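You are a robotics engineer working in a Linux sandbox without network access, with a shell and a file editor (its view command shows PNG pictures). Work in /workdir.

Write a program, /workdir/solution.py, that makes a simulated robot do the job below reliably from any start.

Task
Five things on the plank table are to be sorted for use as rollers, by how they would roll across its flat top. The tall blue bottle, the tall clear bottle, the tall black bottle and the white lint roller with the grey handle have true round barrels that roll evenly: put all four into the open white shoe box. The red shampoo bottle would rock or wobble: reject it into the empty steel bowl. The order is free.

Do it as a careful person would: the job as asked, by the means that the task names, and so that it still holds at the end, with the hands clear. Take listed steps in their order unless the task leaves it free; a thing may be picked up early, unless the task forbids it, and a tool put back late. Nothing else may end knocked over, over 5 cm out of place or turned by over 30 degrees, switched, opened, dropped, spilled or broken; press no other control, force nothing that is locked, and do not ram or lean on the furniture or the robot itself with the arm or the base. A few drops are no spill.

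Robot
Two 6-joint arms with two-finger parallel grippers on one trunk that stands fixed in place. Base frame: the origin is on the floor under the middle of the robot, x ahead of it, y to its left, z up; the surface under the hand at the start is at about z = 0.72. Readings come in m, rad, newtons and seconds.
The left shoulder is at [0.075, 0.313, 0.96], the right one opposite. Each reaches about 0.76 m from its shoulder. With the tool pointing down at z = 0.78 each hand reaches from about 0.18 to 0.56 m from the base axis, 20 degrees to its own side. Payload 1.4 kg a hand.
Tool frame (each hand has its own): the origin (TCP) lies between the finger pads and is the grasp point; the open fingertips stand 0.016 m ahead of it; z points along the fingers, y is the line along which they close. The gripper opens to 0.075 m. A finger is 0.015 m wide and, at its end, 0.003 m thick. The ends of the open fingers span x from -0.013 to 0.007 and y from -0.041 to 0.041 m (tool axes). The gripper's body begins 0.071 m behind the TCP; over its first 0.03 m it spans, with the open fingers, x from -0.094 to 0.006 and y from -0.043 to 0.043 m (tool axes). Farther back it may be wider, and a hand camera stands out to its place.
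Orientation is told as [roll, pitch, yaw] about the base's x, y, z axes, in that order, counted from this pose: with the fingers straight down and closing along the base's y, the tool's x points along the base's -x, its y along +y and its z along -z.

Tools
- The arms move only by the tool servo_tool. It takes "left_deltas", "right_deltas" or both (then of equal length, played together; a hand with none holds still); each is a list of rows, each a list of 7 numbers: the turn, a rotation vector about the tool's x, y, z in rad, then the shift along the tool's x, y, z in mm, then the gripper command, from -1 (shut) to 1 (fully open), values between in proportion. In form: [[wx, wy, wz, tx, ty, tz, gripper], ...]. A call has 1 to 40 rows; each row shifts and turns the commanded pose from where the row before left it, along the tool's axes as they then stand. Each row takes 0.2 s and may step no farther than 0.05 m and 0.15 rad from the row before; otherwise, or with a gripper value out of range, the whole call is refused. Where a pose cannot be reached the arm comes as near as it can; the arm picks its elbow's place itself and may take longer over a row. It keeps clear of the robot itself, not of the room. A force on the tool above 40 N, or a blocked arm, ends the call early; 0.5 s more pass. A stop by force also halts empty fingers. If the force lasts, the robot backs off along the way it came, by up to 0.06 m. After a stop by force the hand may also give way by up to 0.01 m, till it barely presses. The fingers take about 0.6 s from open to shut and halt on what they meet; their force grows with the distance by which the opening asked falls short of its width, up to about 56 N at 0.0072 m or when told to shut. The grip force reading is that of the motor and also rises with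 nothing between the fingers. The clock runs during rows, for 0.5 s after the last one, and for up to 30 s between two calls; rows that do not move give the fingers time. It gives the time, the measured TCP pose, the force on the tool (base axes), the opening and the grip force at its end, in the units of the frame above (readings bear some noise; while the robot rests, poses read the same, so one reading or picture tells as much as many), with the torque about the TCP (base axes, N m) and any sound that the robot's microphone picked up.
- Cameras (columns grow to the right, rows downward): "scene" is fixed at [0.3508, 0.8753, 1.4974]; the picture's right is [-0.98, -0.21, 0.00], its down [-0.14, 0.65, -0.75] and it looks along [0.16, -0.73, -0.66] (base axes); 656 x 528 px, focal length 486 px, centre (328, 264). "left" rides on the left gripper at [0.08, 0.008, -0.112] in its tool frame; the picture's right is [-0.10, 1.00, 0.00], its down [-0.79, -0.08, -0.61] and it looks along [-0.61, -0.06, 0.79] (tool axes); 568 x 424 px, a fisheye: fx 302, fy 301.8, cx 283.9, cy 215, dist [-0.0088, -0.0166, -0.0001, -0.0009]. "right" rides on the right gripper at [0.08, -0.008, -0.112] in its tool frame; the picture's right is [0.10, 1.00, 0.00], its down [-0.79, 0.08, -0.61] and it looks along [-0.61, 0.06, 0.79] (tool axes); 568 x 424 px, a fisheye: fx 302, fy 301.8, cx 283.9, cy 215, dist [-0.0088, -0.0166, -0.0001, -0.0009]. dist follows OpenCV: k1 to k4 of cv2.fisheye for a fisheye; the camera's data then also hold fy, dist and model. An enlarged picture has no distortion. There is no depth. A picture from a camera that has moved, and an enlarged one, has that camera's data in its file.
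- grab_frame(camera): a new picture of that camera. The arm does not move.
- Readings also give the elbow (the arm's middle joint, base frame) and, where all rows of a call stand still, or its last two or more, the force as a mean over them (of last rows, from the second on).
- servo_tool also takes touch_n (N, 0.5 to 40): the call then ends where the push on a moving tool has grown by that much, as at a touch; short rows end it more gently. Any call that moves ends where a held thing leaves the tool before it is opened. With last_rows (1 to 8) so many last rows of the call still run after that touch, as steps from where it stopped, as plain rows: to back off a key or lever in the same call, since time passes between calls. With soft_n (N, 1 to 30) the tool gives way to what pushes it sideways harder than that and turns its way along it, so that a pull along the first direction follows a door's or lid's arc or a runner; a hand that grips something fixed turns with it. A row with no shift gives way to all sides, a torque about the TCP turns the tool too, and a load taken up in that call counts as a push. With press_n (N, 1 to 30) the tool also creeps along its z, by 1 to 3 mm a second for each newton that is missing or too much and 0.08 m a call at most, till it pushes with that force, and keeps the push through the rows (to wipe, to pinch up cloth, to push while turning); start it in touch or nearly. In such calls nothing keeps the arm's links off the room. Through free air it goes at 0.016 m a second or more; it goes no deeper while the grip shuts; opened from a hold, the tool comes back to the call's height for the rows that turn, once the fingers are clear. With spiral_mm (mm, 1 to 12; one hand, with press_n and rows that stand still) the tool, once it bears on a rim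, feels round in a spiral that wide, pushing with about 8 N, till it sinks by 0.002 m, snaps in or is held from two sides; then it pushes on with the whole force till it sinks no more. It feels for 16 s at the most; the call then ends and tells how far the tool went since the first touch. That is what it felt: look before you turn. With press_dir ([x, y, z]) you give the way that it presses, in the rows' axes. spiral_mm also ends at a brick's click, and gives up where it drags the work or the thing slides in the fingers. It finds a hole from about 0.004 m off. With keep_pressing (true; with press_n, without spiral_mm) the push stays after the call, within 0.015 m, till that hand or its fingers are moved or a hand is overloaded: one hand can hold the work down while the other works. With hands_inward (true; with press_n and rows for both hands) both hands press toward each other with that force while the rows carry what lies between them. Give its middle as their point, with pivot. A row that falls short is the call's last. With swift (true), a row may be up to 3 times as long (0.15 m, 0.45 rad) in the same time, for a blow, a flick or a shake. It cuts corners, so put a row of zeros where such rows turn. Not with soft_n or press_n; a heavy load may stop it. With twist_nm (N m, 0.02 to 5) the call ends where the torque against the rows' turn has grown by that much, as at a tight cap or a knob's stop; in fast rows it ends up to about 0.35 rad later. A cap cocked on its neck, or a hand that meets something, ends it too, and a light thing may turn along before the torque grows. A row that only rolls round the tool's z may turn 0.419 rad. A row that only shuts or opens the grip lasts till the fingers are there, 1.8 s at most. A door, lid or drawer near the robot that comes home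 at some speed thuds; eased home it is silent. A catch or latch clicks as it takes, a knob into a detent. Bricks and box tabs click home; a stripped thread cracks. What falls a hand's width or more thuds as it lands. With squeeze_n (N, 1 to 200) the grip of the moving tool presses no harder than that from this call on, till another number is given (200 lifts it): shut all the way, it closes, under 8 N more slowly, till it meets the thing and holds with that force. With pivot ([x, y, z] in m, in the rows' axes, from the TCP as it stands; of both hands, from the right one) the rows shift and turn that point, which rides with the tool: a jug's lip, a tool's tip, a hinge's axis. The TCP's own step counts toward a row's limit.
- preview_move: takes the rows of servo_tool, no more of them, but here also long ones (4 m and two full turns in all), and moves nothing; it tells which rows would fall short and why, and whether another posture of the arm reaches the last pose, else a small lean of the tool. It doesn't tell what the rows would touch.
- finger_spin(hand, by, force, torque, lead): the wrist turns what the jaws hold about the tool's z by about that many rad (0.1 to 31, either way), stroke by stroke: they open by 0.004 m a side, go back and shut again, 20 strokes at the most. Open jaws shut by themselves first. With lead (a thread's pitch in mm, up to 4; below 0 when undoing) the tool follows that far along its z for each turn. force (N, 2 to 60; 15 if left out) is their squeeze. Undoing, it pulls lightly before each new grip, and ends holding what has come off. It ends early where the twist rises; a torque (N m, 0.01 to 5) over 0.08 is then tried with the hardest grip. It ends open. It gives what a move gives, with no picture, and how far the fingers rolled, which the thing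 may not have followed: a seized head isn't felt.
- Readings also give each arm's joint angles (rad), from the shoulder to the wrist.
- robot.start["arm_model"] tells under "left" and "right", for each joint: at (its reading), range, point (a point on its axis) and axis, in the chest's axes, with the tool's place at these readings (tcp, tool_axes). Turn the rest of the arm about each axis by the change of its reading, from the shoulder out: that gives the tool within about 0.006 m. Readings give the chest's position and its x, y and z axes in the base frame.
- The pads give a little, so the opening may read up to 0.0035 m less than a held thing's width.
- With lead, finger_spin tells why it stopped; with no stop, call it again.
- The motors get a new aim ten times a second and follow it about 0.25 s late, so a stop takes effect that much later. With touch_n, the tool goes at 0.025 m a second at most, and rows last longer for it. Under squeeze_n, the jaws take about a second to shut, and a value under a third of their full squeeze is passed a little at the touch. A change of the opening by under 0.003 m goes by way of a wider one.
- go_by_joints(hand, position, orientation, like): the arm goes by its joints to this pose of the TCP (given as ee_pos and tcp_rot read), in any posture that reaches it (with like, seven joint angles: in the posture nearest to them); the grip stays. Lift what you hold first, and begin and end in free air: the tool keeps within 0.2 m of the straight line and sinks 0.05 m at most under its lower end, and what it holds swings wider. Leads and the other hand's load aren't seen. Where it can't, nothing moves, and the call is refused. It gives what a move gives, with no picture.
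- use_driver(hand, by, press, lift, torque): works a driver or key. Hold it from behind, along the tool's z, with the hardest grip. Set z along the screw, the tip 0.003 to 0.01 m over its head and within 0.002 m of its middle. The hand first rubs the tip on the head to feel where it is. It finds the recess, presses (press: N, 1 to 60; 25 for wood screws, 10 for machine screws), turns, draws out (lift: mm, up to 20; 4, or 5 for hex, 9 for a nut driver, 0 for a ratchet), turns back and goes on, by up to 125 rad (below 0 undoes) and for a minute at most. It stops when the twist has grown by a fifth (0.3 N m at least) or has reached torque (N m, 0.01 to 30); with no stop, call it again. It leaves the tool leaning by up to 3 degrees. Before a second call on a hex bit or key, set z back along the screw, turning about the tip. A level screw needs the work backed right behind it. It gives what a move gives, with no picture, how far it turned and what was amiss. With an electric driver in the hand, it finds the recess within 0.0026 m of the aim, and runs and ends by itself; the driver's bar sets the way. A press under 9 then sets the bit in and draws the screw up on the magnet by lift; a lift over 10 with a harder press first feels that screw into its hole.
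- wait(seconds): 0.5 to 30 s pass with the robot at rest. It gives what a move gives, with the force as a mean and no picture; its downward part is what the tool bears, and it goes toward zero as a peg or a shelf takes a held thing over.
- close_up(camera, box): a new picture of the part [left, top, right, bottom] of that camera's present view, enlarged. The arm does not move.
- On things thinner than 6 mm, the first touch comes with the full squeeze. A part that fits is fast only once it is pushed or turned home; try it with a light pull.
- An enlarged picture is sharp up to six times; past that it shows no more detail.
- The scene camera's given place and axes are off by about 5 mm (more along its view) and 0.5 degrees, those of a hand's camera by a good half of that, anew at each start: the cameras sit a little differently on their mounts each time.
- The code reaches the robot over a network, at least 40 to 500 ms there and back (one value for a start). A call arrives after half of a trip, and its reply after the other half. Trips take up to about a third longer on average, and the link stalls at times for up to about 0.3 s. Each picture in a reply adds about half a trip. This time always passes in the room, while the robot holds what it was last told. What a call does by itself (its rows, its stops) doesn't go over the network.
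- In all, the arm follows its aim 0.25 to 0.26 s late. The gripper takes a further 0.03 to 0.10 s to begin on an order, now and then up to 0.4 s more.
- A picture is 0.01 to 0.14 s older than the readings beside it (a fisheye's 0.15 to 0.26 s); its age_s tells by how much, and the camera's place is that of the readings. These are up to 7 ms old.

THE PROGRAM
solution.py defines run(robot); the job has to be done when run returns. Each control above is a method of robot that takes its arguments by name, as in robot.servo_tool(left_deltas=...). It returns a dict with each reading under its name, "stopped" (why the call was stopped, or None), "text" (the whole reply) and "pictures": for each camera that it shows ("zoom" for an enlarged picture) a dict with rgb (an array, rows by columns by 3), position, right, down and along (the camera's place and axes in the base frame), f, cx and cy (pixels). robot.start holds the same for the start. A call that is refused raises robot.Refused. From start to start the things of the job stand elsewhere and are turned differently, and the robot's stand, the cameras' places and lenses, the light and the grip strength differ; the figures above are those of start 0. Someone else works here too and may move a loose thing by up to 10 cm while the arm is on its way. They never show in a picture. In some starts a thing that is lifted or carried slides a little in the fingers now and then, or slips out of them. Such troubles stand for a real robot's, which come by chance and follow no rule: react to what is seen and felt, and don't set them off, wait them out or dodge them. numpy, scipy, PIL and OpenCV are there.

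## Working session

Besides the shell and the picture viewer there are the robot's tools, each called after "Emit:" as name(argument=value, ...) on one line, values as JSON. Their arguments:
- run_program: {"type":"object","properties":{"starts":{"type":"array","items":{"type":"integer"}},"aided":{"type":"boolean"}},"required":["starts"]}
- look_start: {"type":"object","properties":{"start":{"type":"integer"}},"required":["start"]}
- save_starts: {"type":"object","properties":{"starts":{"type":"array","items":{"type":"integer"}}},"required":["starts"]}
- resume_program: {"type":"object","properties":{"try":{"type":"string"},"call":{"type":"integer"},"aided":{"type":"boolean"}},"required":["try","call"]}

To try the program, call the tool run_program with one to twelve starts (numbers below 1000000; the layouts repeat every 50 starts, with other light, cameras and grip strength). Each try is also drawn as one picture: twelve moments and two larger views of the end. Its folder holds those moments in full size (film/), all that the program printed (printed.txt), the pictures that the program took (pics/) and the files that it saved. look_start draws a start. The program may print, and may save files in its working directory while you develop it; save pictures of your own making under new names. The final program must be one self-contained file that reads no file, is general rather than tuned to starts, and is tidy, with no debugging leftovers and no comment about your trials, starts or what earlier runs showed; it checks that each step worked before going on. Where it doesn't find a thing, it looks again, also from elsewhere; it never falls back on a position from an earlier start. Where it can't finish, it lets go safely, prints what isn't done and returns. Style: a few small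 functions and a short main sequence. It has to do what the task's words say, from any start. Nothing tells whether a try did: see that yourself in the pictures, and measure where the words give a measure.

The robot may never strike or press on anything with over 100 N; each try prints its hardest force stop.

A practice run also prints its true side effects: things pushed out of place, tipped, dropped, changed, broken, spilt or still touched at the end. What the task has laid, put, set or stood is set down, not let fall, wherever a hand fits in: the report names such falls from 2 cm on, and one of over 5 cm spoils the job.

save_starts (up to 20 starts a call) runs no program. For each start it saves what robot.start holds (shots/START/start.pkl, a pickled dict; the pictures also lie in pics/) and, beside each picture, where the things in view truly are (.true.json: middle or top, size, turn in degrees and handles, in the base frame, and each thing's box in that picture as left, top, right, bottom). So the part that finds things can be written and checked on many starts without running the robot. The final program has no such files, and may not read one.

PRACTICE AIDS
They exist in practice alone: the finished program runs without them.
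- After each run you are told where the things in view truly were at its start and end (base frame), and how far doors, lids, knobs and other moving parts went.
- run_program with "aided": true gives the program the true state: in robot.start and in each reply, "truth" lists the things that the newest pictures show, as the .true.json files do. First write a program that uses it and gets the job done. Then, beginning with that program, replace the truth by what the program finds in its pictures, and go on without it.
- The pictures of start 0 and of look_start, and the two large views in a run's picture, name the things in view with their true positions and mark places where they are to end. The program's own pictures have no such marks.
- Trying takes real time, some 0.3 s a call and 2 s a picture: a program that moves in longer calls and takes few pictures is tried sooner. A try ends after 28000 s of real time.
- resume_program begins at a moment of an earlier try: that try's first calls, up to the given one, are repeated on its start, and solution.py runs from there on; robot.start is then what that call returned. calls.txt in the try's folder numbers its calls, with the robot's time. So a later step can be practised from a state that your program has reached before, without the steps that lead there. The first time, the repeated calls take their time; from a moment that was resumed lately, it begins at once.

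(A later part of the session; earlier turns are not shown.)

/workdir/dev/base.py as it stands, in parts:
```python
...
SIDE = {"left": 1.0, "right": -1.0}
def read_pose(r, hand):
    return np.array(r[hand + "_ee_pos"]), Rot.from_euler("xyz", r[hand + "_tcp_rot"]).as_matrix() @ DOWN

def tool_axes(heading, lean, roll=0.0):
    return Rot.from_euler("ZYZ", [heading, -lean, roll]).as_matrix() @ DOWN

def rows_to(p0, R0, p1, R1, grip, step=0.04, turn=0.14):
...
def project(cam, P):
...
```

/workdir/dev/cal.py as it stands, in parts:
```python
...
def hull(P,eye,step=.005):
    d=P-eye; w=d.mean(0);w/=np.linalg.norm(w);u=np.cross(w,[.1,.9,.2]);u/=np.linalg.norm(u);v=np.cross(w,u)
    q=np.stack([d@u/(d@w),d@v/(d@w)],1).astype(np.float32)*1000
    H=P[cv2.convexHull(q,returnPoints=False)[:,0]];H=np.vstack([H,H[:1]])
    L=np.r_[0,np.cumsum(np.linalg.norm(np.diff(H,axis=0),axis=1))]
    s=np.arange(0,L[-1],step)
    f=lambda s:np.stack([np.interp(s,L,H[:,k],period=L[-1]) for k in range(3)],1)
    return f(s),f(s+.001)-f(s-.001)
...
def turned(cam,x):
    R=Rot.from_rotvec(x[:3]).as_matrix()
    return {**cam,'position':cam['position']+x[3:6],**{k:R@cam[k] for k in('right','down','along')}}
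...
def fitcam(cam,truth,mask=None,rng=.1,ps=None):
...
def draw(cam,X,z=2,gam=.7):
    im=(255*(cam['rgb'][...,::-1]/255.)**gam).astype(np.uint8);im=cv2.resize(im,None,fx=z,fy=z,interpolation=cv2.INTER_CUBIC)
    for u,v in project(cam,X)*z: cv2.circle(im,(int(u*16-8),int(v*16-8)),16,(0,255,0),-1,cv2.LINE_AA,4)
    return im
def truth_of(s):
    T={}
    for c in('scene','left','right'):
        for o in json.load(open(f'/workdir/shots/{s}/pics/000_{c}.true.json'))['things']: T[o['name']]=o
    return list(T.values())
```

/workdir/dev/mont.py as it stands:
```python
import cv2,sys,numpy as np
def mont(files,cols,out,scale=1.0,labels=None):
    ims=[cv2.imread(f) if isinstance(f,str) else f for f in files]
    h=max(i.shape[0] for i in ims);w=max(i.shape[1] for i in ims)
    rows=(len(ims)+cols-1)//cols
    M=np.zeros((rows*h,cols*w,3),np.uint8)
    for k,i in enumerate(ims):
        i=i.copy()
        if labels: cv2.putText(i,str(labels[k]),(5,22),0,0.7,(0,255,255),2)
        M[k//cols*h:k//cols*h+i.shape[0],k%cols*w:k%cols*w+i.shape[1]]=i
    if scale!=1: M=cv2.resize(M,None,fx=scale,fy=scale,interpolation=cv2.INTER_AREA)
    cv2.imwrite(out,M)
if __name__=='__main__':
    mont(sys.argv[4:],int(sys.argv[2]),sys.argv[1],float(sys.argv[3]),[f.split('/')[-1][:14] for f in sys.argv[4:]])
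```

View /workdir/dev/m1.png

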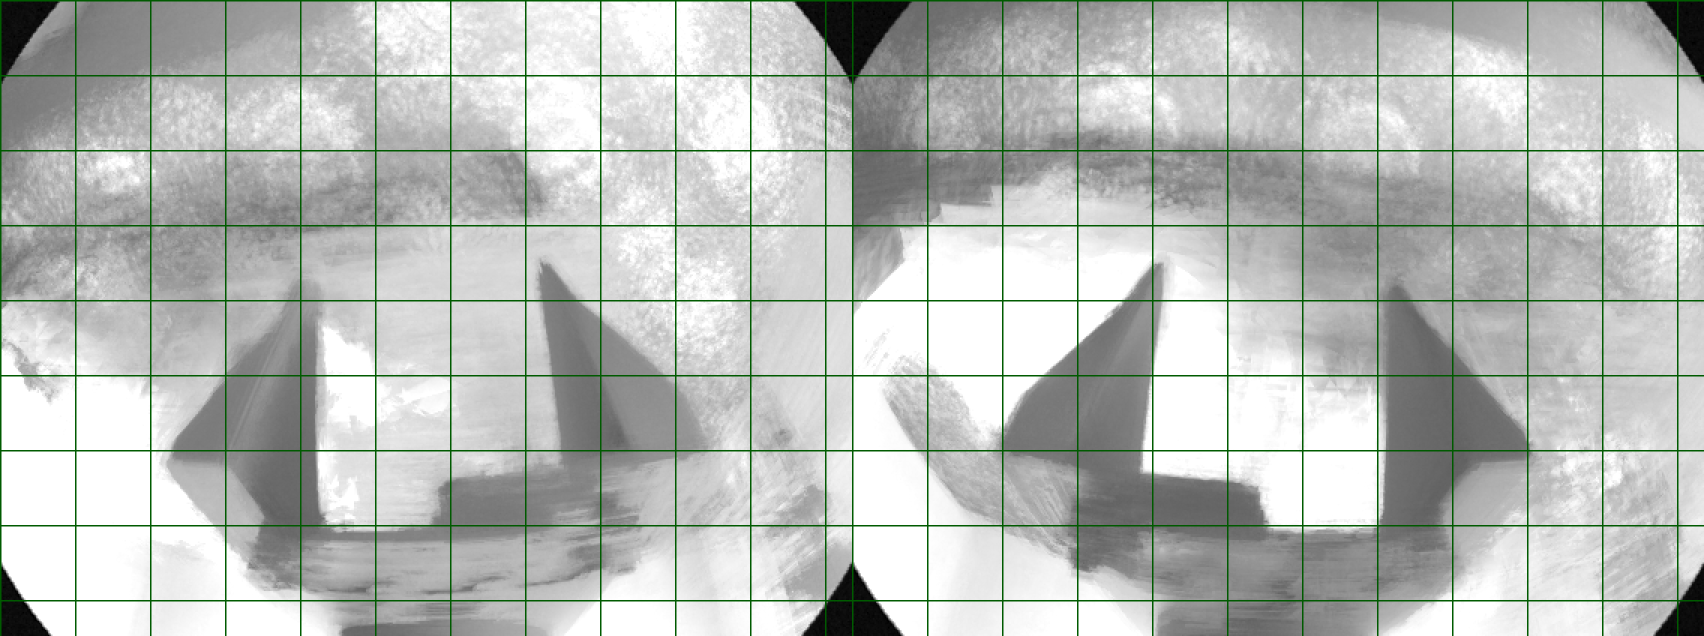

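View /workdir/dev/m2.png

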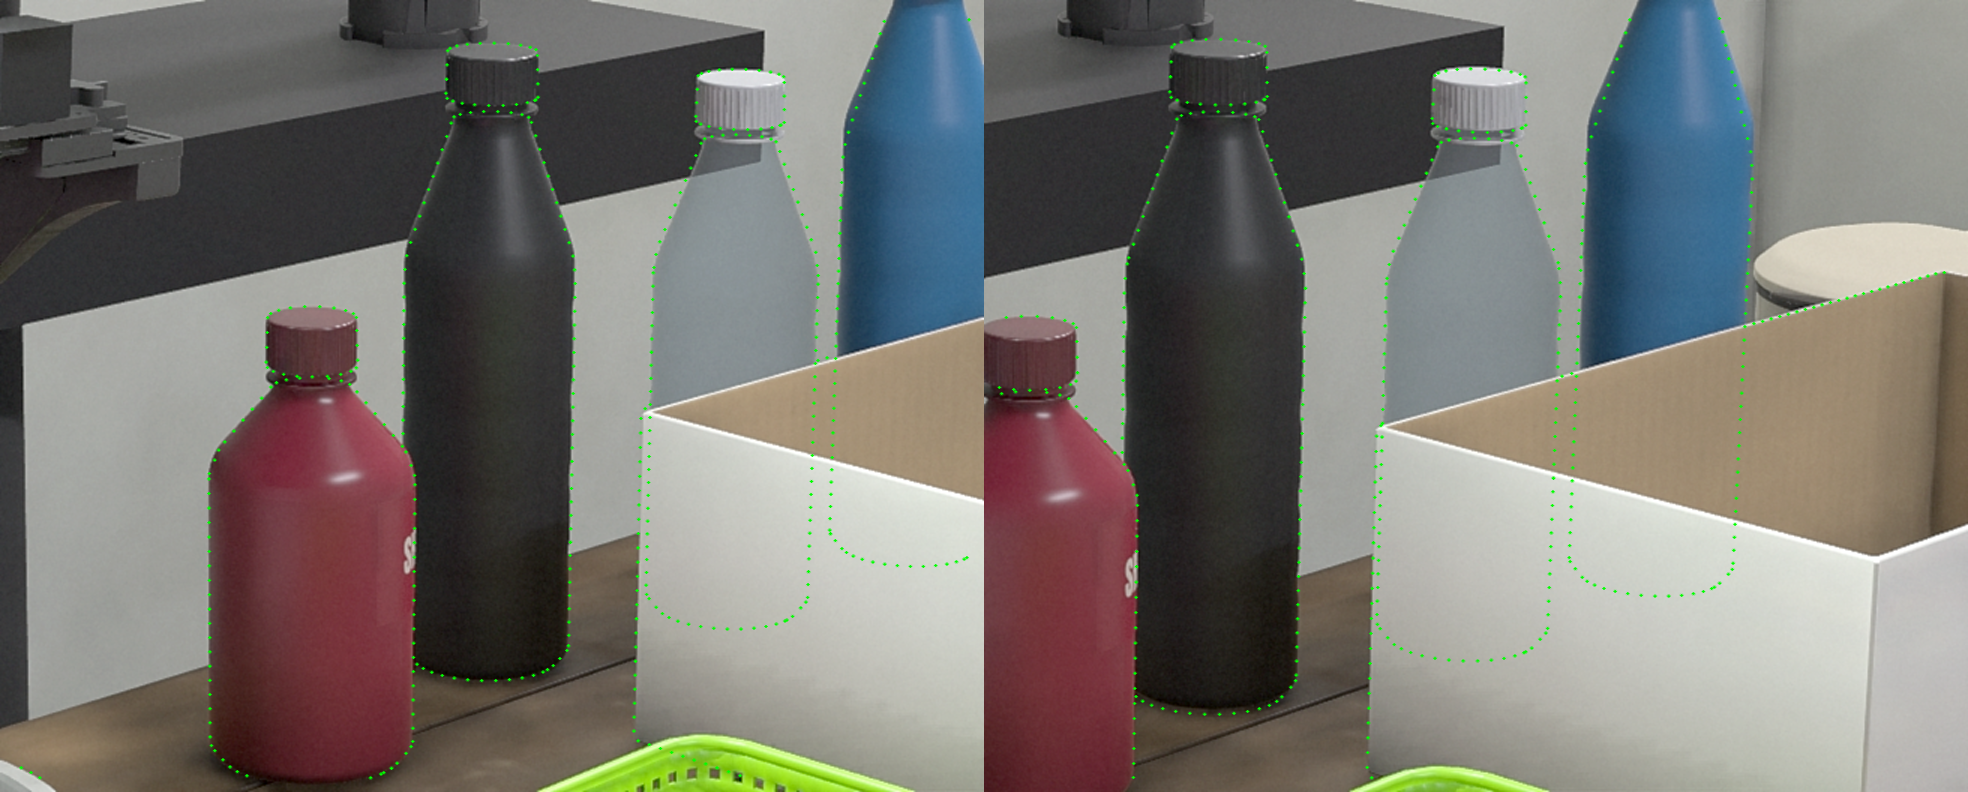

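```bash
cd /workdir && cat >> dev/cal.py <<'E'
def handmask(cam,p,R,w=.075):
    m=np.zeros(cam['rgb'].shape[:2],np.uint8)
    g=w/2
    Ps=[np.array([[.007,s*(g-.001),.017],[-.008,s*(g-.001),.017],[.007,s*(g+.004),.017],[-.008,s*(g+.004),.017],[.007,s*(g-.001),-.07],[.007,s*(g+.034),-.056],[.007,s*(g+.034),-.066],[-.094,s*(g-.001),-.06],[-.094,s*(g+.012),-.06]]) for s in(-1,1)]
    Ps.append(np.array([[x,y,z] for x in(.007,-.094) for y in(-.046,.046) for z in(-.066,-.11)]))
    for P in Ps:
        X,_=hull(p+P@R.T,cam['position']);cv2.fillPoly(m,[project(cam,X).round().astype(np.int32)],1)
    m=cv2.dilate(m,np.ones((9,9),np.uint8))
    yy,xx=np.mgrid[:m.shape[0],:m.shape[1]]
    m[np.hypot(xx-cam['cx'],yy-cam['cy'])>318]=1
    return m
E
cat > dev/t1.py <<'E'
import sys; sys.path.insert(0,'/workdir/dev')
from cal import *
from mont import mont
ims=[]
np.set_printoptions(suppress=True,linewidth=200)
for s in range(0,30):
    d=pickle.load(open(f'shots/{s}/start.pkl','rb'))
    for h in('left','right'):
        cam=d['pictures'][h];p,R=read_pose(d,h)
        if abs(p[1])>.4: continue
        m=handmask(cam,p,R)
        x,q,X=fitcam(cam,truth_of(s),m)
        tcp=cam['position']+x[3:]+Rot.from_rotvec(x[:3]).apply(p-cam['position'])
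        print(s,h,p.round(2),'rot(tool)',np.degrees(R.T@x[:3]).round(1),'cam',(x[3:]*1000).round(),'tcp',((tcp-p)*1000).round(),round(q,2),'mount',(R.T@(cam['position']-p)).round(4),cam['f'])
        im=draw(turned(cam,x),X,1);im[cv2.morphologyEx(m,cv2.MORPH_GRADIENT,np.ones((2,2)))>0]=(0,0,255);ims.append(im)
mont(ims[:6],3,'dev/m1.png',1)
E
time python3 dev/t1.py
```

```text
0 right [ 0.4  -0.3   0.88] rot(tool) [ 0.1 -0.7  2.8] cam [-3.  3.  3.] tcp [-1. -1.  4.] 0.96 mount [ 0.0801 -0.0076 -0.1117] 302.0
1 right [ 0.25 -0.12  1.03] rot(tool) [-1.  -0.9  1. ] cam [-3.  7.  2.] tcp [-1.  8.  3.] 0.91 mount [ 0.0803 -0.0078 -0.1118] 302.0
2 right [ 0.26 -0.09  1.03] rot(tool) [ 2.2  2.1 -0.7] cam [ 6. -5. 10.] tcp [ 2. -9.  7.] 0.84 mount [ 0.0801 -0.008  -0.112 ] 302.0
3 left [0.29 0.16 1.03] rot(tool) [-2.1  0.2  2.2] cam [13.  6. -0.] tcp [12.  7. -1.] 0.94 mount [ 0.0818  0.0077 -0.1114] 302.0
3 right [ 0.25 -0.11  1.03] rot(tool) [1.5 0.9 0.5] cam [1. 3. 1.] tcp [-1. -1. -0.] 0.84 mount [ 0.0798 -0.0081 -0.1117] 302.0
4 right [ 0.25 -0.1   1.03] rot(tool) [ 0.3  2.2 -2.6] cam [ 7. -5.  3.] tcp [ 3. -2. -0.] 0.93 mount [ 0.0799 -0.0081 -0.1118] 302.0
5 right [ 0.25 -0.11  1.03] rot(tool) [ 3.   1.3 -1.2] cam [ 7.  1. -4.] tcp [ 4. -4. -6.] 0.88 mount [ 0.0792 -0.0075 -0.1121] 302.0
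6 right [ 0.25 -0.1   1.03] rot(tool) [ 1.5 -2.7  1.6] cam [-8. 11. -3.] tcp [-3.  6.  1.] 0.9 mount [ 0.0799 -0.008  -0.1121] 302.0
7 right [ 0.26 -0.08  1.03] rot(tool) [-1.1  1.5  0.6] cam [ 2. -1.  5.] tcp [-1. -0.  3.] 0.94 mount [ 0.0804 -0.0079 -0.1119] 302.0
8 right [ 0.39 -0.3   0.88] rot(tool) [ 1.1 -2.5 -0.1] cam [-11.   1.   5.] tcp [-6. -1.  9.] 0.85 mount [ 0.0798 -0.0083 -0.1122] 302.0
9 left [0.3  0.14 1.03] rot(tool) [ 0.   0.1 -4. ] cam [-0. -6.  3.] tcp [-0. -1.  3.] 0.91 mount [ 0.081   0.0083 -0.1117] 302.0
9 right [ 0.4  -0.3   0.88] rot(tool) [-0.3 -2.   1.3] cam [ 1. -0. -7.] tcp [ 5. -2. -4.] 0.9 mount [ 0.0799 -0.0084 -0.112 ] 302.0
10 right [ 0.39 -0.3   0.88] rot(tool) [-0.8 -3.4 -4.7] cam [-8. -7. -0.] tcp [-3.  1.  5.] 0.89 mount [ 0.0799 -0.008  -0.1122] 302.0
11 right [ 0.4  -0.3   0.88] rot(tool) [ 0.1  0.6 -3.2] cam [ 4. -5. -1.] tcp [ 3. -1. -2.] 0.89 mount [ 0.0804 -0.0079 -0.1119] 302.0
12 right [ 0.26 -0.09  1.03] rot(tool) [-3.5 -3.6 -1.7] cam [-5.  7. -9.] tcp [ 2. 16. -4.] 0.92 mount [ 0.0799 -0.0077 -0.1121] 302.0
13 left [0.26 0.1  1.03] rot(tool) [ 2.  -1.6  0.2] cam [-5. -1. -6.] tcp [-2. -6. -3.] 0.9 mount [ 0.08    0.0087 -0.1118] 302.0
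13 right [ 0.25 -0.11  1.03] rot(tool) [ 1.1  3.5 -3.9] cam [11. -8. 11.] tcp [ 3. -5.  6.] 0.87 mount [ 0.0803 -0.0078 -0.1122] 302.0
14 right [ 0.4  -0.3   0.88] rot(tool) [ 0.4  2.4 -3. ] cam [ 5. -3.  6.] tcp [-0. -0.  3.] 0.92 mount [ 0.0797 -0.0074 -0.1122] 302.0
15 right [ 0.26 -0.1   1.03] rot(tool) [ 4.6  2.7 -4.7] cam [19. -6.  7.] tcp [13. -9.  2.] 0.87 mount [ 0.0804 -0.0079 -0.1121] 302.0
16 left [0.3  0.3  1.03] rot(tool) [ 0.1 -3.2 -2.2] cam [-7. -4.  4.] tcp [-0. -1.  9.] 0.89 mount [ 0.0804  0.0081 -0.1117] 302.0
16 right [ 0.25 -0.11  1.03] rot(tool) [ 1.1 -0.9 -0.2] cam [ 3.  6. -4.] tcp [ 5.  5. -3.] 0.94 mount [ 0.08   -0.0083 -0.1122] 302.0
17 right [ 0.26 -0.08  1.03] rot(tool) [0.2 1.1 3.5] cam [1. 6. 0.] tcp [-1.  1. -1.] 0.92 mount [ 0.0797 -0.0078 -0.112 ] 302.0
18 right [ 0.25 -0.1   1.03] rot(tool) [ 1.4  1.2 -3.1] cam [ 5. -2.  7.] tcp [ 2. -1.  5.] 0.96 mount [ 0.0798 -0.0084 -0.112 ] 302.0
19 right [ 0.26 -0.09  1.03] rot(tool) [ 0.9 -1.1 -0.9] cam [-3. -0.  0.] tcp [-1. -1.  2.] 0.94 mount [ 0.0803 -0.0077 -0.1121] 302.0
20 right [ 0.3  -0.14  1.03] rot(tool) [ 0.6  4.  -4.1] cam [12. -9. -2.] tcp [ 4. -4. -7.] 0.83 mount [ 0.0803 -0.0079 -0.112 ] 302.0
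21 right [ 0.26 -0.08  1.03] rot(tool) [1.2 2.6 1.3] cam [ 9. -2. 10.] tcp [ 4. -6.  6.] 0.91 mount [ 0.0799 -0.0084 -0.1119] 302.0
22 right [ 0.4  -0.3   0.88] rot(tool) [ 2.4  1.8 -4.3] cam [ 1. -3.  8.] tcp [-3. -2.  5.] 0.94 mount [ 0.0799 -0.0084 -0.1122] 302.0
23 right [ 0.26 -0.09  1.03] rot(tool) [ 2.1  0.3 -1.4] cam [ 3. -3.  5.] tcp [ 2. -5.  4.] 0.95 mount [ 0.08   -0.0075 -0.1123] 302.0
24 right [ 0.25 -0.12  1.03] rot(tool) [ 0.5 -3.5  0.6] cam [-4. 10. -7.] tcp [ 3.  8. -2.] 0.92 mount [ 0.0798 -0.0075 -0.1122] 302.0
25 right [ 0.25 -0.1   1.03] rot(tool) [2.2 0.9 3.9] cam [5. 3. 3.] tcp [ 4. -6.  2.] 0.94 mount [ 0.08   -0.0079 -0.1122] 302.0
26 left [0.3  0.16 1.03] rot(tool) [-0.7  0.8 -2.5] cam [ 8. -3. -2.] tcp [ 6.  2. -3.] 0.9 mount [ 0.0806  0.0087 -0.1119] 302.0
26 right [ 0.4  -0.3   0.88] rot(tool) [-1.4  4.5  0.1] cam [ 7. -5.  8.] tcp [-2. -2.  3.] 0.92 mount [ 0.08   -0.0081 -0.1118] 302.0
27 right [ 0.26 -0.09  1.03] rot(tool) [ 0.  -1.1 -1.7] cam [-0. -7. -9.] tcp [ 2. -4. -8.] 0.86 mount [ 0.0801 -0.008  -0.1122] 302.0
28 right [ 0.25 -0.11  1.03] rot(tool) [ 3.4  0.9 -5.4] cam [  9. -10.   3.] tcp [  6. -10.   2.] 0.94 mount [ 0.0802 -0.0081 -0.112 ] 302.0
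29 left [0.29 0.16 1.03] rot(tool) [ 1.8  0.3 -2. ] cam [ 4. -2.  2.] tcp [ 4. -2.  2.] 0.94 mount [ 0.0792  0.0086 -0.1119] 302.0
29 right [ 0.26 -0.08  1.03] rot(tool) [0.7 3.7 1.1] cam [10. -1.  3.] tcp [ 2. -4. -2.] 0.92 mount [ 0.0803 -0.0077 -0.1119] 302.0
real	0m17.467s
user	0m17.183s
sys	0m0.292s
```

View /workdir/dev/m1.png

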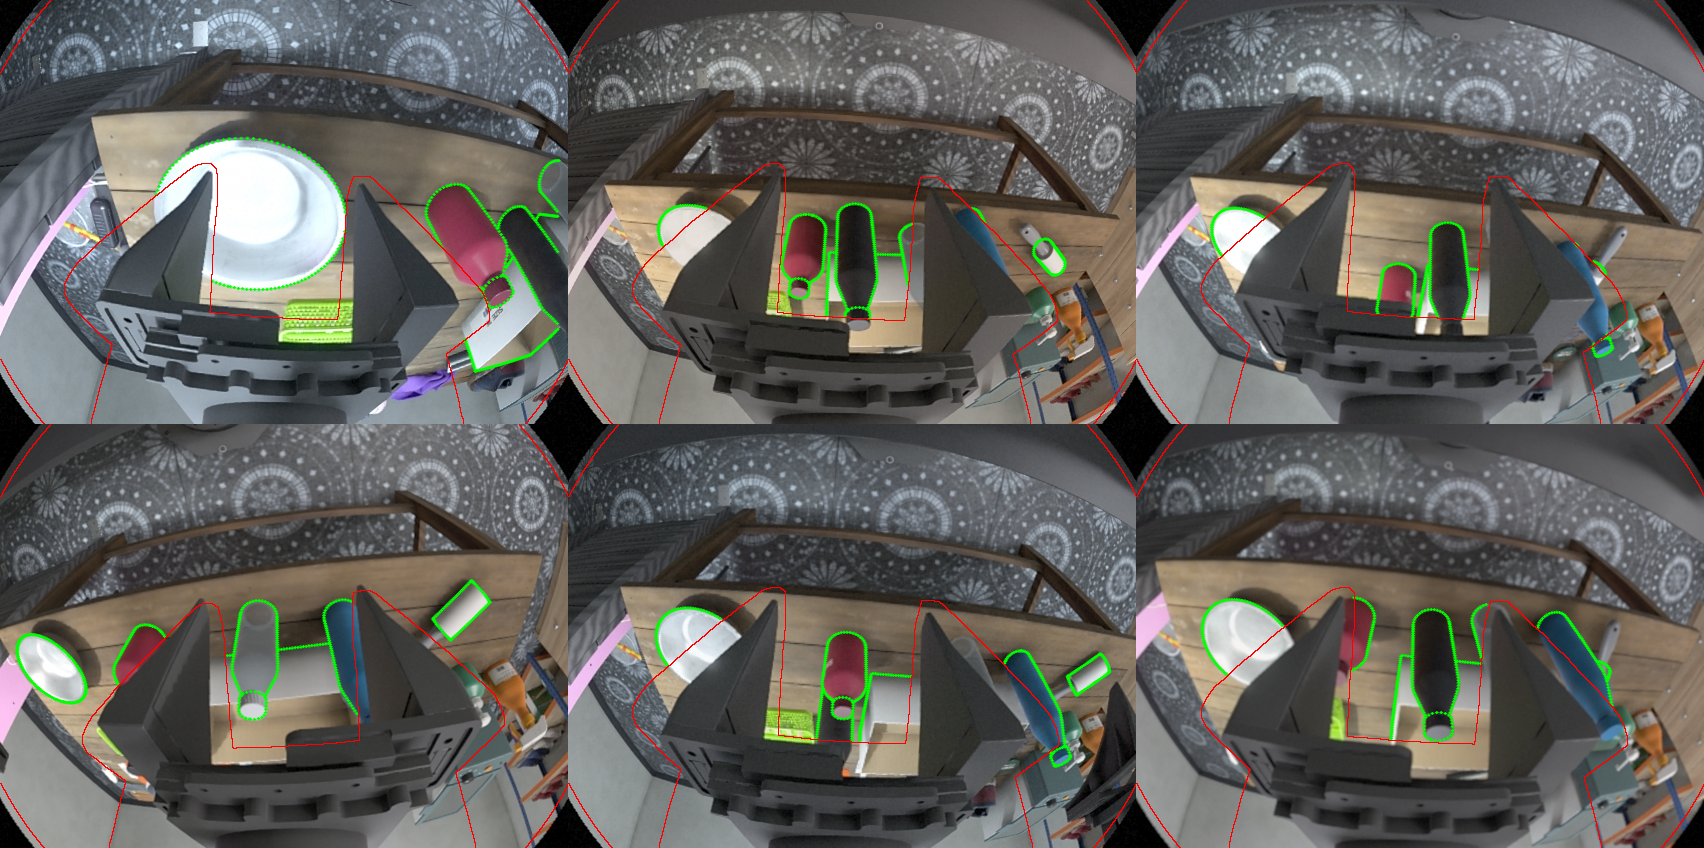

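```bash
cd /workdir && cat > dev/kin.py <<'E'
import sys; sys.path.insert(0,'/workdir/dev')
from base import *
UP=np.array([0,0,1.])
def dot(a,b): return (a*b).sum(-1)
def norm(a): return np.sqrt(dot(a,a))
def posture(hand,p,R):
    base=np.array([.06,.3*SIDE[hand],.96])
    wrist=p-R@[.044,0,.1662]
    out=(wrist-base)*[1,1,0]; out=out/norm(out)[...,None]
    x,z=R[...,0],R[...,2]
    pitch=np.arctan2(dot(z,out),z[...,2])%(2*np.pi)
    c,s=np.cos(pitch)[...,None],np.sin(pitch)[...,None]
    under=c*out-s*UP
    joint=wrist-.074*(s*out+c*UP)
    shoulder=base+.02*out
    r,h=dot(joint-shoulder,out),(joint-shoulder)[...,2]
    span=np.hypot(r,h)
    bend=np.arccos(np.clip((span**2-.264**2-.2522**2)/(2*.264*.2522),-1,1))
    lift=np.arctan2(r,h)-np.arctan2(.2522*np.sin(bend),.264+.2522*np.cos(bend))
    q=np.stack([np.arctan2(out[...,1],out[...,0]),lift,bend+.24,pitch-lift-bend-.24,np.arcsin(dot(z,np.cross(UP,out))),np.arctan2(dot(np.cross(under,x),z),dot(under,x))],-1)
    lo=np.array([-1.6,-1.5,.55,-1.53,-1.4,-1.92]);hi=np.array([1.6,2.0,3.0,1.53,1.4,1.92])
    slack=np.minimum(q-lo,hi-q).min(-1)
    elbow=shoulder+.264*(np.sin(lift)[...,None]*out+np.cos(lift)[...,None]*UP)
    return q,slack,np.stack([elbow,joint,wrist-.045*under],-2)
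if __name__=='__main__':
    for s in (0,3,13):
        d=pickle.load(open(f'shots/{s}/start.pkl','rb'))
        for h in SIDE:
            q,sl,P=posture(h,*read_pose(d,h));print(q.round(3),d[h+'_joint angles'],P[0].round(3),d[h+'_elbow'])
    # best survey poses: lean range by position
    for z in (1.05,1.1,1.15,1.2,1.25):
        print('z',z,[ (r,round(min([l for l in np.arange(0,1.6,.05) if posture('left',np.array([.06+r,.3,z]),tool_axes(0,l))[1]>.03] or [9]),2).__float__()) for r in (.15,.2,.25,.3,.35,.4,.45,.5,.55,.6)])
E
python3 dev/kin.py
```

```text
[0.739 0.079 1.569 1.487 0.011 0.735] [-0.738, 0.08, 0.0, 1.567, 1.489, 1.583, -0.735] [0.09  0.328 1.223] [0.09, 0.3281, 1.223]
[ 0.005  0.468  1.627  1.048 -0.005 -0.004] [0.005, 0.468, 0.0, 1.628, 1.047, 1.576, -0.003] [ 0.199 -0.299  1.196] [0.1989, -0.299, 1.1958]
[-0.469  0.168  1.455  1.514 -0.009 -0.471] [0.469, 0.168, 0.0, 1.456, 1.515, 1.562, 0.471] [0.117 0.271 1.22 ] [0.117, 0.2711, 1.2201]
[ 0.686  0.131  1.497  1.51  -0.006  0.683] [0.686, 0.129, 0.0, 1.497, 1.508, 1.576, 0.682] [ 0.102 -0.266  1.222] [0.1022, -0.266, 1.222]
[-0.705  0.174  1.448  1.518  0.008 -0.703] [0.705, 0.175, 0.0, 1.447, 1.518, 1.578, 0.702] [0.11  0.257 1.22 ] [0.11, 0.2569, 1.2198]
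[ 0.687  0.135  1.491  1.508 -0.004  0.687] [0.688, 0.136, 0.0, 1.491, 1.51, 1.574, 0.688] [ 0.103 -0.265  1.222] [0.103, -0.265, 1.222]
z 1.05 [(0.15, 0.25), (0.2, 0.15), (0.25, 0.15), (0.3, 0.15), (0.35, 0.2), (0.4, 0.3), (0.45, 0.4), (0.5, 0.55), (0.55, 0.7), (0.6, 0.9)]
z 1.1 [(0.15, 0.5), (0.2, 0.4), (0.25, 0.35), (0.3, 0.35), (0.35, 0.4), (0.4, 0.45), (0.45, 0.55), (0.5, 0.7), (0.55, 0.85), (0.6, 1.0)]
z 1.15 [(0.15, 0.7), (0.2, 0.6), (0.25, 0.55), (0.3, 0.55), (0.35, 0.55), (0.4, 0.6), (0.45, 0.7), (0.5, 0.85), (0.55, 1.0), (0.6, 1.15)]
z 1.2 [(0.15, 0.9), (0.2, 0.8), (0.25, 0.75), (0.3, 0.7), (0.35, 0.7), (0.4, 0.8), (0.45, 0.9), (0.5, 1.0), (0.55, 1.15), (0.6, 1.3)]
z 1.25 [(0.15, 1.05), (0.2, 0.95), (0.25, 0.9), (0.3, 0.9), (0.35, 0.9), (0.4, 1.0), (0.45, 1.1), (0.5, 1.2), (0.55, 1.3), (0.6, 1.45)]
```

```bash
cd /workdir && cat >> dev/base.py <<'E'

class Arm:
    def __init__(s, robot, hand, log):
        s.robot, s.hand, s.log = robot, hand, log
        s.p, s.R = read_pose(robot.start, hand); s.g = 1.0
    def go(s, p=None, R=None, g=None, step=0.04, **kw):
        p = s.p if p is None else np.array(p, float); R = s.R if R is None else R; s.g = s.g if g is None else g
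        r = s.robot.servo_tool(**{s.hand + "_deltas": rows_to(s.p, s.R, p, R, s.g, step)}, **kw)
        s.p, s.R, s.r = p, R, r
        mp, mR = read_pose(r, s.hand)
        if r["stopped"]:
            print("STOP", r["stopped"], "|", r["text"][:300].split("\n")[:2], "short by", ((mp - p) * 1000).round(1)); s.p, s.R = mp, mR
        return r
    def tell(s, tag):
        r = s.r; mp, mR = read_pose(r, s.hand)
        print(tag, "t", r["t"], "err", ((mp - s.p) * 1000).round(1), "w", r[s.hand + "_gripper_width"], "gf", r[s.hand + "_grasp_force"], "F", r[s.hand + "_wrist_force"])
    def snap(s, tag):
        r = s.robot.grab_frame(camera=s.hand)
        s.log.append((tag, s.hand, s.r, r))
        return r
E
cat dev/base.py > solution.py; cat >> solution.py <<'E'

def run(robot):
    log = []
    T = {o["name"]: o for o in robot.start["truth"]}
    L, Rr = Arm(robot, "left", log), Arm(robot, "right", log)
    for A, s in ((L, 1), (Rr, -1)):
        A.go([A.p[0], A.p[1], 1.05], tool_axes(0, .3))
        for p, R in [((.3, .25 * s, 1.1), tool_axes(-.25 * s, .4)), ((.25, .35 * s, 1.06), tool_axes(-.5 * s, .4)), ((.36, .15 * s, 1.15), tool_axes(-.4 * s, .6)), ((.36, .15 * s, 1.15), tool_axes(0, .65)), ((.45, .3 * s, 1.1), tool_axes(0, .5, -1.3 * s)), ((.3, .25 * s, 1.1), tool_axes(-.25 * s, .4)), ((.55, .1 * s, 1.1), tool_axes(-.3 * s, .8)), ((.3, .25 * s, 1.1), tool_axes(-.25 * s, .4))]:
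            A.go(p, R); r = A.snap("cal")
            T.update({o["name"]: o for o in r["truth"]})
    print(list(r.keys()))
    c = np.array(T["lint roller"]["centre"])
    L.go([c[0] - .1, c[1], 1.05], tool_axes(0, .3))
    L.go([c[0] - .05, c[1] + .03, .98], tool_axes(0, .25)); r = L.snap("roller")
    u = project(r["pictures"]["left"], c)
    log.append(("zoom", "left", L.r, robot.close_up(camera="left", box=[int(u[0] - 130), max(0, int(u[1] - 100)), int(u[0] + 130), int(u[1] + 100)])))
    sc = robot.start["pictures"]["scene"]; u = project(sc, c); h = .13 * sc["f"] / np.linalg.norm(c - sc["position"])
    L.go([.3, .3, 1.08], tool_axes(0, .4))
    log.append(("zoom", "left", L.r, robot.close_up(camera="scene", box=[int(u[0] - h), int(u[1] - h), int(u[0] + h), min(527, int(u[1] + h))])))
    b = np.array(T["empty blue bottle"]["centre"]); b[2] = .961 - .011
    hd = np.arctan2(b[1] - .3, b[0] - .06); R = tool_axes(hd, 1.15)
    g = b + R @ [0.003, 0, .004]
    L.go(g - R[:, 2] * .07 + [0, 0, .03], tool_axes(hd, .5)); L.snap("pre.5")
    L.go(g - R[:, 2] * .06, R); L.snap("pre")
    L.go(g, step=.02); L.snap("at"); L.tell("at")
    L.go(g=-1); L.snap("held"); L.tell("held")
    L.go(g + [0, 0, .135]); r = L.snap("lifted"); L.tell("lifted")
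    print([o for o in r["truth"] if "blue" in o["name"]])
    x = np.array(T["shoe box"]["centre"]); d = np.array([x[0] - .02, x[1] + .05, g[2] + .135])
    L.go(d, tool_axes(np.arctan2(d[1] - .3, d[0] - .06), 1.15)); L.snap("over"); L.tell("over")
    L.go([d[0], d[1], g[2] + .025]); L.tell("low"); L.snap("low")
    r = L.go([d[0], d[1], g[2] - .02], step=.005, touch_n=4); L.tell("touch"); print(r["text"]); print("z", r["left_ee_pos"][2] - g[2])
    L.go(); L.tell("still"); print("z", L.r["left_ee_pos"][2] - g[2])
    L.go(g=1); L.tell("open"); L.snap("open"); print("z", L.r["left_ee_pos"][2] - g[2])
    L.go(L.p - L.R[:, 2] * .08); L.snap("back")
    pickle.dump(log, open("log.pkl", "wb"))
E
```

```text
(no output)
```

Emit:
run_program(starts=[10,13], aided=true)

```text
start 10: the program ran to its end; ended at 65 s after 60 calls; force stops 0; side effects: none; picture: runs/005_start10/film.png
truly, at the start (base frame, m): lint roller middle [0.514, 0.418, 0.746], turned 121.0 degrees; shoe box middle [0.662, 0.105, 0.778], turned 90.0 degrees; empty black bottle middle [0.482, -0.033, 0.829], turned 120.0 degrees; empty clear bottle middle [0.438, 0.118, 0.819], turned -99.0 degrees; empty blue bottle middle [0.495, 0.202, 0.839], turned 92.0 degrees; red shampoo bottle middle [0.53, -0.12, 0.794], turned 90.0 degrees; bright steel rinse bowl middle [0.508, -0.309, 0.748], turned 17.0 degrees; lid middle [0.53, -0.12, 0.863], turned 90.0 degrees; lid middle [0.482, -0.033, 0.933], turned 120.0 degrees; lid middle [0.495, 0.202, 0.953], turned 92.0 degrees; green basket middle [0.752, -0.244, 0.751], turned 93.0 degrees; clothes peg jaw middle [0.755, -0.277, 0.729], turned to -0.0 degrees (shut 0.0, open 15.0); clothes peg middle [0.751, -0.27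, 0.729], turned -177.0 degrees; clothes peg jaw middle [0.758, -0.304, 0.729], turned to -0.0 degrees (shut 0.0, open 15.0); clothes peg middle [0.754, -0.297, 0.729], turned 176.0 degrees; clothes peg jaw middle [0.758, -0.25, 0.729], turned to -0.0 degrees (shut 0.0, open 15.0)
truly, at the end (base frame, m): lint roller middle [0.514, 0.418, 0.746], turned 121.0 degrees; shoe box middle [0.662, 0.105, 0.778], turned 90.0 degrees; empty black bottle middle [0.482, -0.033, 0.829], turned 120.0 degrees; empty clear bottle middle [0.438, 0.118, 0.819], turned -99.0 degrees; empty blue bottle middle [0.659, 0.154, 0.843], turned 91.0 degrees; red shampoo bottle middle [0.53, -0.12, 0.794], turned 90.0 degrees; bright steel rinse bowl middle [0.508, -0.309, 0.748], turned 17.0 degrees; lid middle [0.659, 0.154, 0.957], turned 91.0 degrees; lid middle [0.438, 0.118, 0.913], turned -99.0 degrees; lid middle [0.482, -0.033, 0.933], turned 120.0 degrees; lid middle [0.53, -0.12, 0.863], turned 90.0 degrees; shoelace middle [0.722, 0.394, 0.722]; soap pump middle [0.715, 0.525, 0.854], slid to -0.0 (shut 0.0, open 0.013); shoelace middle [0.82, 0.401, 0.722]; soap jar middle [0.705, 0.525, 0.771], turned 90.0 degrees
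truly, parts that move: clothes peg jaw turns from 0 (shut) to 15 (open) degrees: -0 at the start, -0 to -0 on the way, -0 at the end; clothes peg jaw turns from 0 (shut) to 15 (open) degrees: -0 at the start, -0 to -0 on the way, -0 at the end; clothes peg jaw turns from 0 (shut) to 15 (open) degrees: -0 at the start, -0 to -0 on the way, -0 at the end; clothes peg jaw turns from 0 (shut) to 15 (open) degrees: -0 at the start, -0 to -0 on the way, -0 at the end; soap pump slides from 0 (shut) to 13 (open) mm: -0 at the start, -0 to -0 on the way, -0 at the end; stain remover spray trigger turns from 0 (shut) to 20 (open) degrees: -0 at the start, -0 to -0 on the way, -0 at the end; glass case lid turns from 0 (shut) to 105 (open) degrees: -0 at the start, -0 to -0 on the way, -0 at the end
['stopped', 'text', 'taken', 'truth', 'pictures']
at t 51.2 err [-4.9  2.4 -1.9] w 0.0749 gf 0.1 F [-4.0, 0.9, 0.0]
held t 52.8 err [-3.7  2.6 -2.6] w 0.0304 gf 51.8 F [-2.6, 0.6, 2.7]
lifted t 54.7 err [ -1.5   1.  -10.1] w 0.0304 gf 51.8 F [0.2, 0.2, -3.5]
[{'name': 'empty blue bottle', 'centre': [0.498, 0.202, 0.966], 'size': [0.06, 0.06, 0.238], 'yaw': 92.0, 'tilt': 1, 'foot_top_z': [0.846, 1.085]}]
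over t 56.5 err [-2.5  3.7  0.7] w 0.0304 gf 52.2 F [-9.2, 3.3, -4.3]
low t 58.1 err [-1.1  3.4  4.7] w 0.0304 gf 52.1 F [3.7, -0.4, 2.3]
STOP stopped in row 10 (left hand): the force on the tool changed by as much as was asked; the commanded pose now lies on the row's line, as far along as the tool got | ['t: 61.3', 'left_ee_pos: [0.6462, 0.1568, 0.9481]'] short by [ 4.2  1.8 22.5]
touch t 61.3 err [0. 0. 0.] w 0.0304 gf 52.2 F [-0.1, -1.0, -0.3]
t: 61.3
left_ee_pos: [0.6462, 0.1568, 0.9481]
left_tcp_rot: [0.0, -1.19, -0.239]
left_wrist_force: [-0.1, -1.0, -0.3]
left_moment: [0.02, 0.07, 0.02]
left_gripper_width: 0.0304
left_grasp_force: 52.2
left_joint angles: [0.241, 0.586, 0.0, 1.641, -0.274, 1.573, 0.0]
left_elbow: [0.2211, 0.26, 1.1799]
right_ee_pos: [0.3033, -0.2492, 1.1007]
right_tcp_rot: [-0.002, -0.408, 0.252]
right_wrist_force: [0.3, -0.1, 0.0]
right_moment: [0.0, 0.02, 0.0]
right_gripper_width: 0.0749
right_grasp_force: 0.1
right_joint angles: [0.202, -0.185, 0.0, 1.503, 1.415, 1.553, -0.044]
right_elbow: [0.032, -0.3061, 1.2189]
left joints allow a turn about the tool's z of: [2.094, -2.094]
chest position: [0.0, 0.0002, 0.9601]
chest axes: [[1.0, 0.0, 0.0], [0.0, 1.0, 0.0], [0.0, 0.0, 1.0]]
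stopped in row 10 (left hand): the force on the tool changed by as much as was asked; the commanded pose now lies on the row's line, as far along as the tool got
z 0.0024722415843182466
still t 62.2 err [0. 0. 0.] w 0.0304 gf 51.5 F [-0.2, 0.2, 0.2]
z 0.0024722415843182466
open t 63.5 err [-0.9  0.  -1.5] w 0.0749 gf 0.1 F [-0.7, -0.5, -1.1]
z 0.0009722415843181897

start 13: the program ran to its end; ended at 72 s after 60 calls; force stops 0; side effects: none; picture: runs/005_start13/film.png
truly, at the start (base frame, m): lint roller middle [0.508, 0.302, 0.746], turned 157.0 degrees; shoe box middle [0.662, 0.055, 0.778], turned 90.0 degrees; empty black bottle middle [0.455, -0.06, 0.829], turned 173.0 degrees; empty clear bottle middle [0.485, 0.033, 0.819], turned -62.0 degrees; empty blue bottle middle [0.434, 0.116, 0.839], turned -179.0 degrees; red shampoo bottle middle [0.497, -0.145, 0.794], turned 94.0 degrees; bright steel rinse bowl middle [0.539, -0.395, 0.748], turned 55.0 degrees; lid middle [0.434, 0.116, 0.953], turned -179.0 degrees; lid middle [0.455, -0.06, 0.933], turned 173.0 degrees; lid middle [0.485, 0.033, 0.913], turned -62.0 degrees; lid middle [0.497, -0.145, 0.863], turned 94.0 degrees
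truly, at the end (base frame, m): lint roller middle [0.508, 0.302, 0.746], turned 157.0 degrees; shoe box middle [0.662, 0.055, 0.778], turned 90.0 degrees; empty black bottle middle [0.455, -0.06, 0.829], turned 173.0 degrees; empty clear bottle middle [0.485, 0.033, 0.819], turned -62.0 degrees; empty blue bottle middle [0.657, 0.098, 0.843], turned -172.0 degrees; red shampoo bottle middle [0.497, -0.145, 0.794], turned 94.0 degrees; bright steel rinse bowl middle [0.539, -0.395, 0.748], turned 55.0 degrees; lid middle [0.657, 0.098, 0.957], turned -172.0 degrees; lid middle [0.485, 0.033, 0.913], turned -62.0 degrees; lid middle [0.455, -0.06, 0.933], turned 173.0 degrees; lid middle [0.497, -0.145, 0.863], turned 94.0 degrees; shoelace middle [0.722, 0.344, 0.722]; soap pump middle [0.715, 0.475, 0.854], slid to -0.0 (shut 0.0, open 0.013); shoelace middle [0.82, 0.351, 0.722]; soap jar middle [0.705, 0.475, 0.771], turned 90.0 degrees
truly, parts that move: soap pump slides from 0 (shut) to 13 (open) mm: -0 at the start, -0 to -0 on the way, -0 at the end; stain remover spray trigger turns from 0 (shut) to 20 (open) degrees: -0 at the start, -0 to -0 on the way, -0 at the end; clothes peg jaw turns from 0 (shut) to 15 (open) degrees: -0 at the start, -0 to -0 on the way, -0 at the end; clothes peg jaw turns from 0 (shut) to 15 (open) degrees: -0 at the start, -0 to -0 on the way, -0 at the end; glass case lid turns from 0 (shut) to 105 (open) degrees: -0 at the start, -0 to -0 on the way, -0 at the end
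['stopped', 'text', 'taken', 'truth', 'pictures']
at t 55.8 err [-3.5  2.1 -2.8] w 0.075 gf 0.0 F [-1.9, 0.2, 1.5]
held t 57.7 err [-2.5  1.3 -2.2] w 0.0304 gf 57.4 F [-3.8, 2.0, 0.2]
lifted t 59.8 err [-0.9  1.  -7.8] w 0.0304 gf 57.3 F [-1.4, -0.3, -3.4]
[{'name': 'empty blue bottle', 'centre': [0.434, 0.114, 0.969], 'size': [0.06, 0.06, 0.238], 'yaw': -179.0, 'tilt': 1, 'foot_top_z': [0.849, 1.088]}]
over t 62.4 err [-2.4 -1.5  1.7] w 0.0304 gf 57.6 F [-11.9, 2.9, -5.4]
low t 64.2 err [-0.3 -2.5  7.4] w 0.0304 gf 57.6 F [3.2, -1.9, 3.0]
STOP stopped in row 10 (left hand): the force on the tool changed by as much as was asked; the commanded pose now lies on the row's line, as far along as the tool got | ['t: 67.9', 'left_ee_pos: [0.6457, 0.1017, 0.9478]'] short by [ 3.7 -3.3 22.2]
touch t 67.9 err [0. 0. 0.] w 0.0304 gf 58.0 F [-1.2, -0.5, 0.2]
t: 67.9
left_ee_pos: [0.6457, 0.1017, 0.9478]
left_tcp_rot: [0.0, -1.194, -0.33]
left_wrist_force: [-1.2, -0.5, 0.2]
left_moment: [0.02, 0.02, 0.0]
left_gripper_width: 0.0304
left_grasp_force: 58.0
left_joint angles: [0.326, 0.639, 0.0, 1.557, -0.248, 1.566, -0.002]
left_elbow: [0.2281, 0.243, 1.1721]
right_ee_pos: [0.3021, -0.2488, 1.1002]
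right_tcp_rot: [-0.004, -0.402, 0.251]
right_wrist_force: [0.1, 0.2, 0.0]
right_moment: [0.0, 0.0, 0.02]
right_gripper_width: 0.075
right_grasp_force: 0.1
right_joint angles: [0.206, -0.185, 0.0, 1.504, 1.419, 1.555, -0.042]
right_elbow: [0.032, -0.306, 1.22]
left joints allow a turn about the tool's z of: [2.094, -2.094]
chest position: [0.0001, -0.0001, 0.9598]
chest axes: [[1.0, 0.0, 0.0], [0.0, 1.0, 0.0], [0.0, 0.0, 1.0]]
stopped in row 10 (left hand): the force on the tool changed by as much as was asked; the commanded pose now lies on the row's line, as far along as the tool got
z 0.0021722415843181686
still t 68.8 err [0. 0. 0.] w 0.0304 gf 58.3 F [-0.1, 0.4, 0.5]
z 0.0021722415843181686
open t 70.0 err [-0.6 -0.1 -0.9] w 0.075 gf 0.0 F [2.3, -0.6, -0.4]
z 0.0012722415843181567
```

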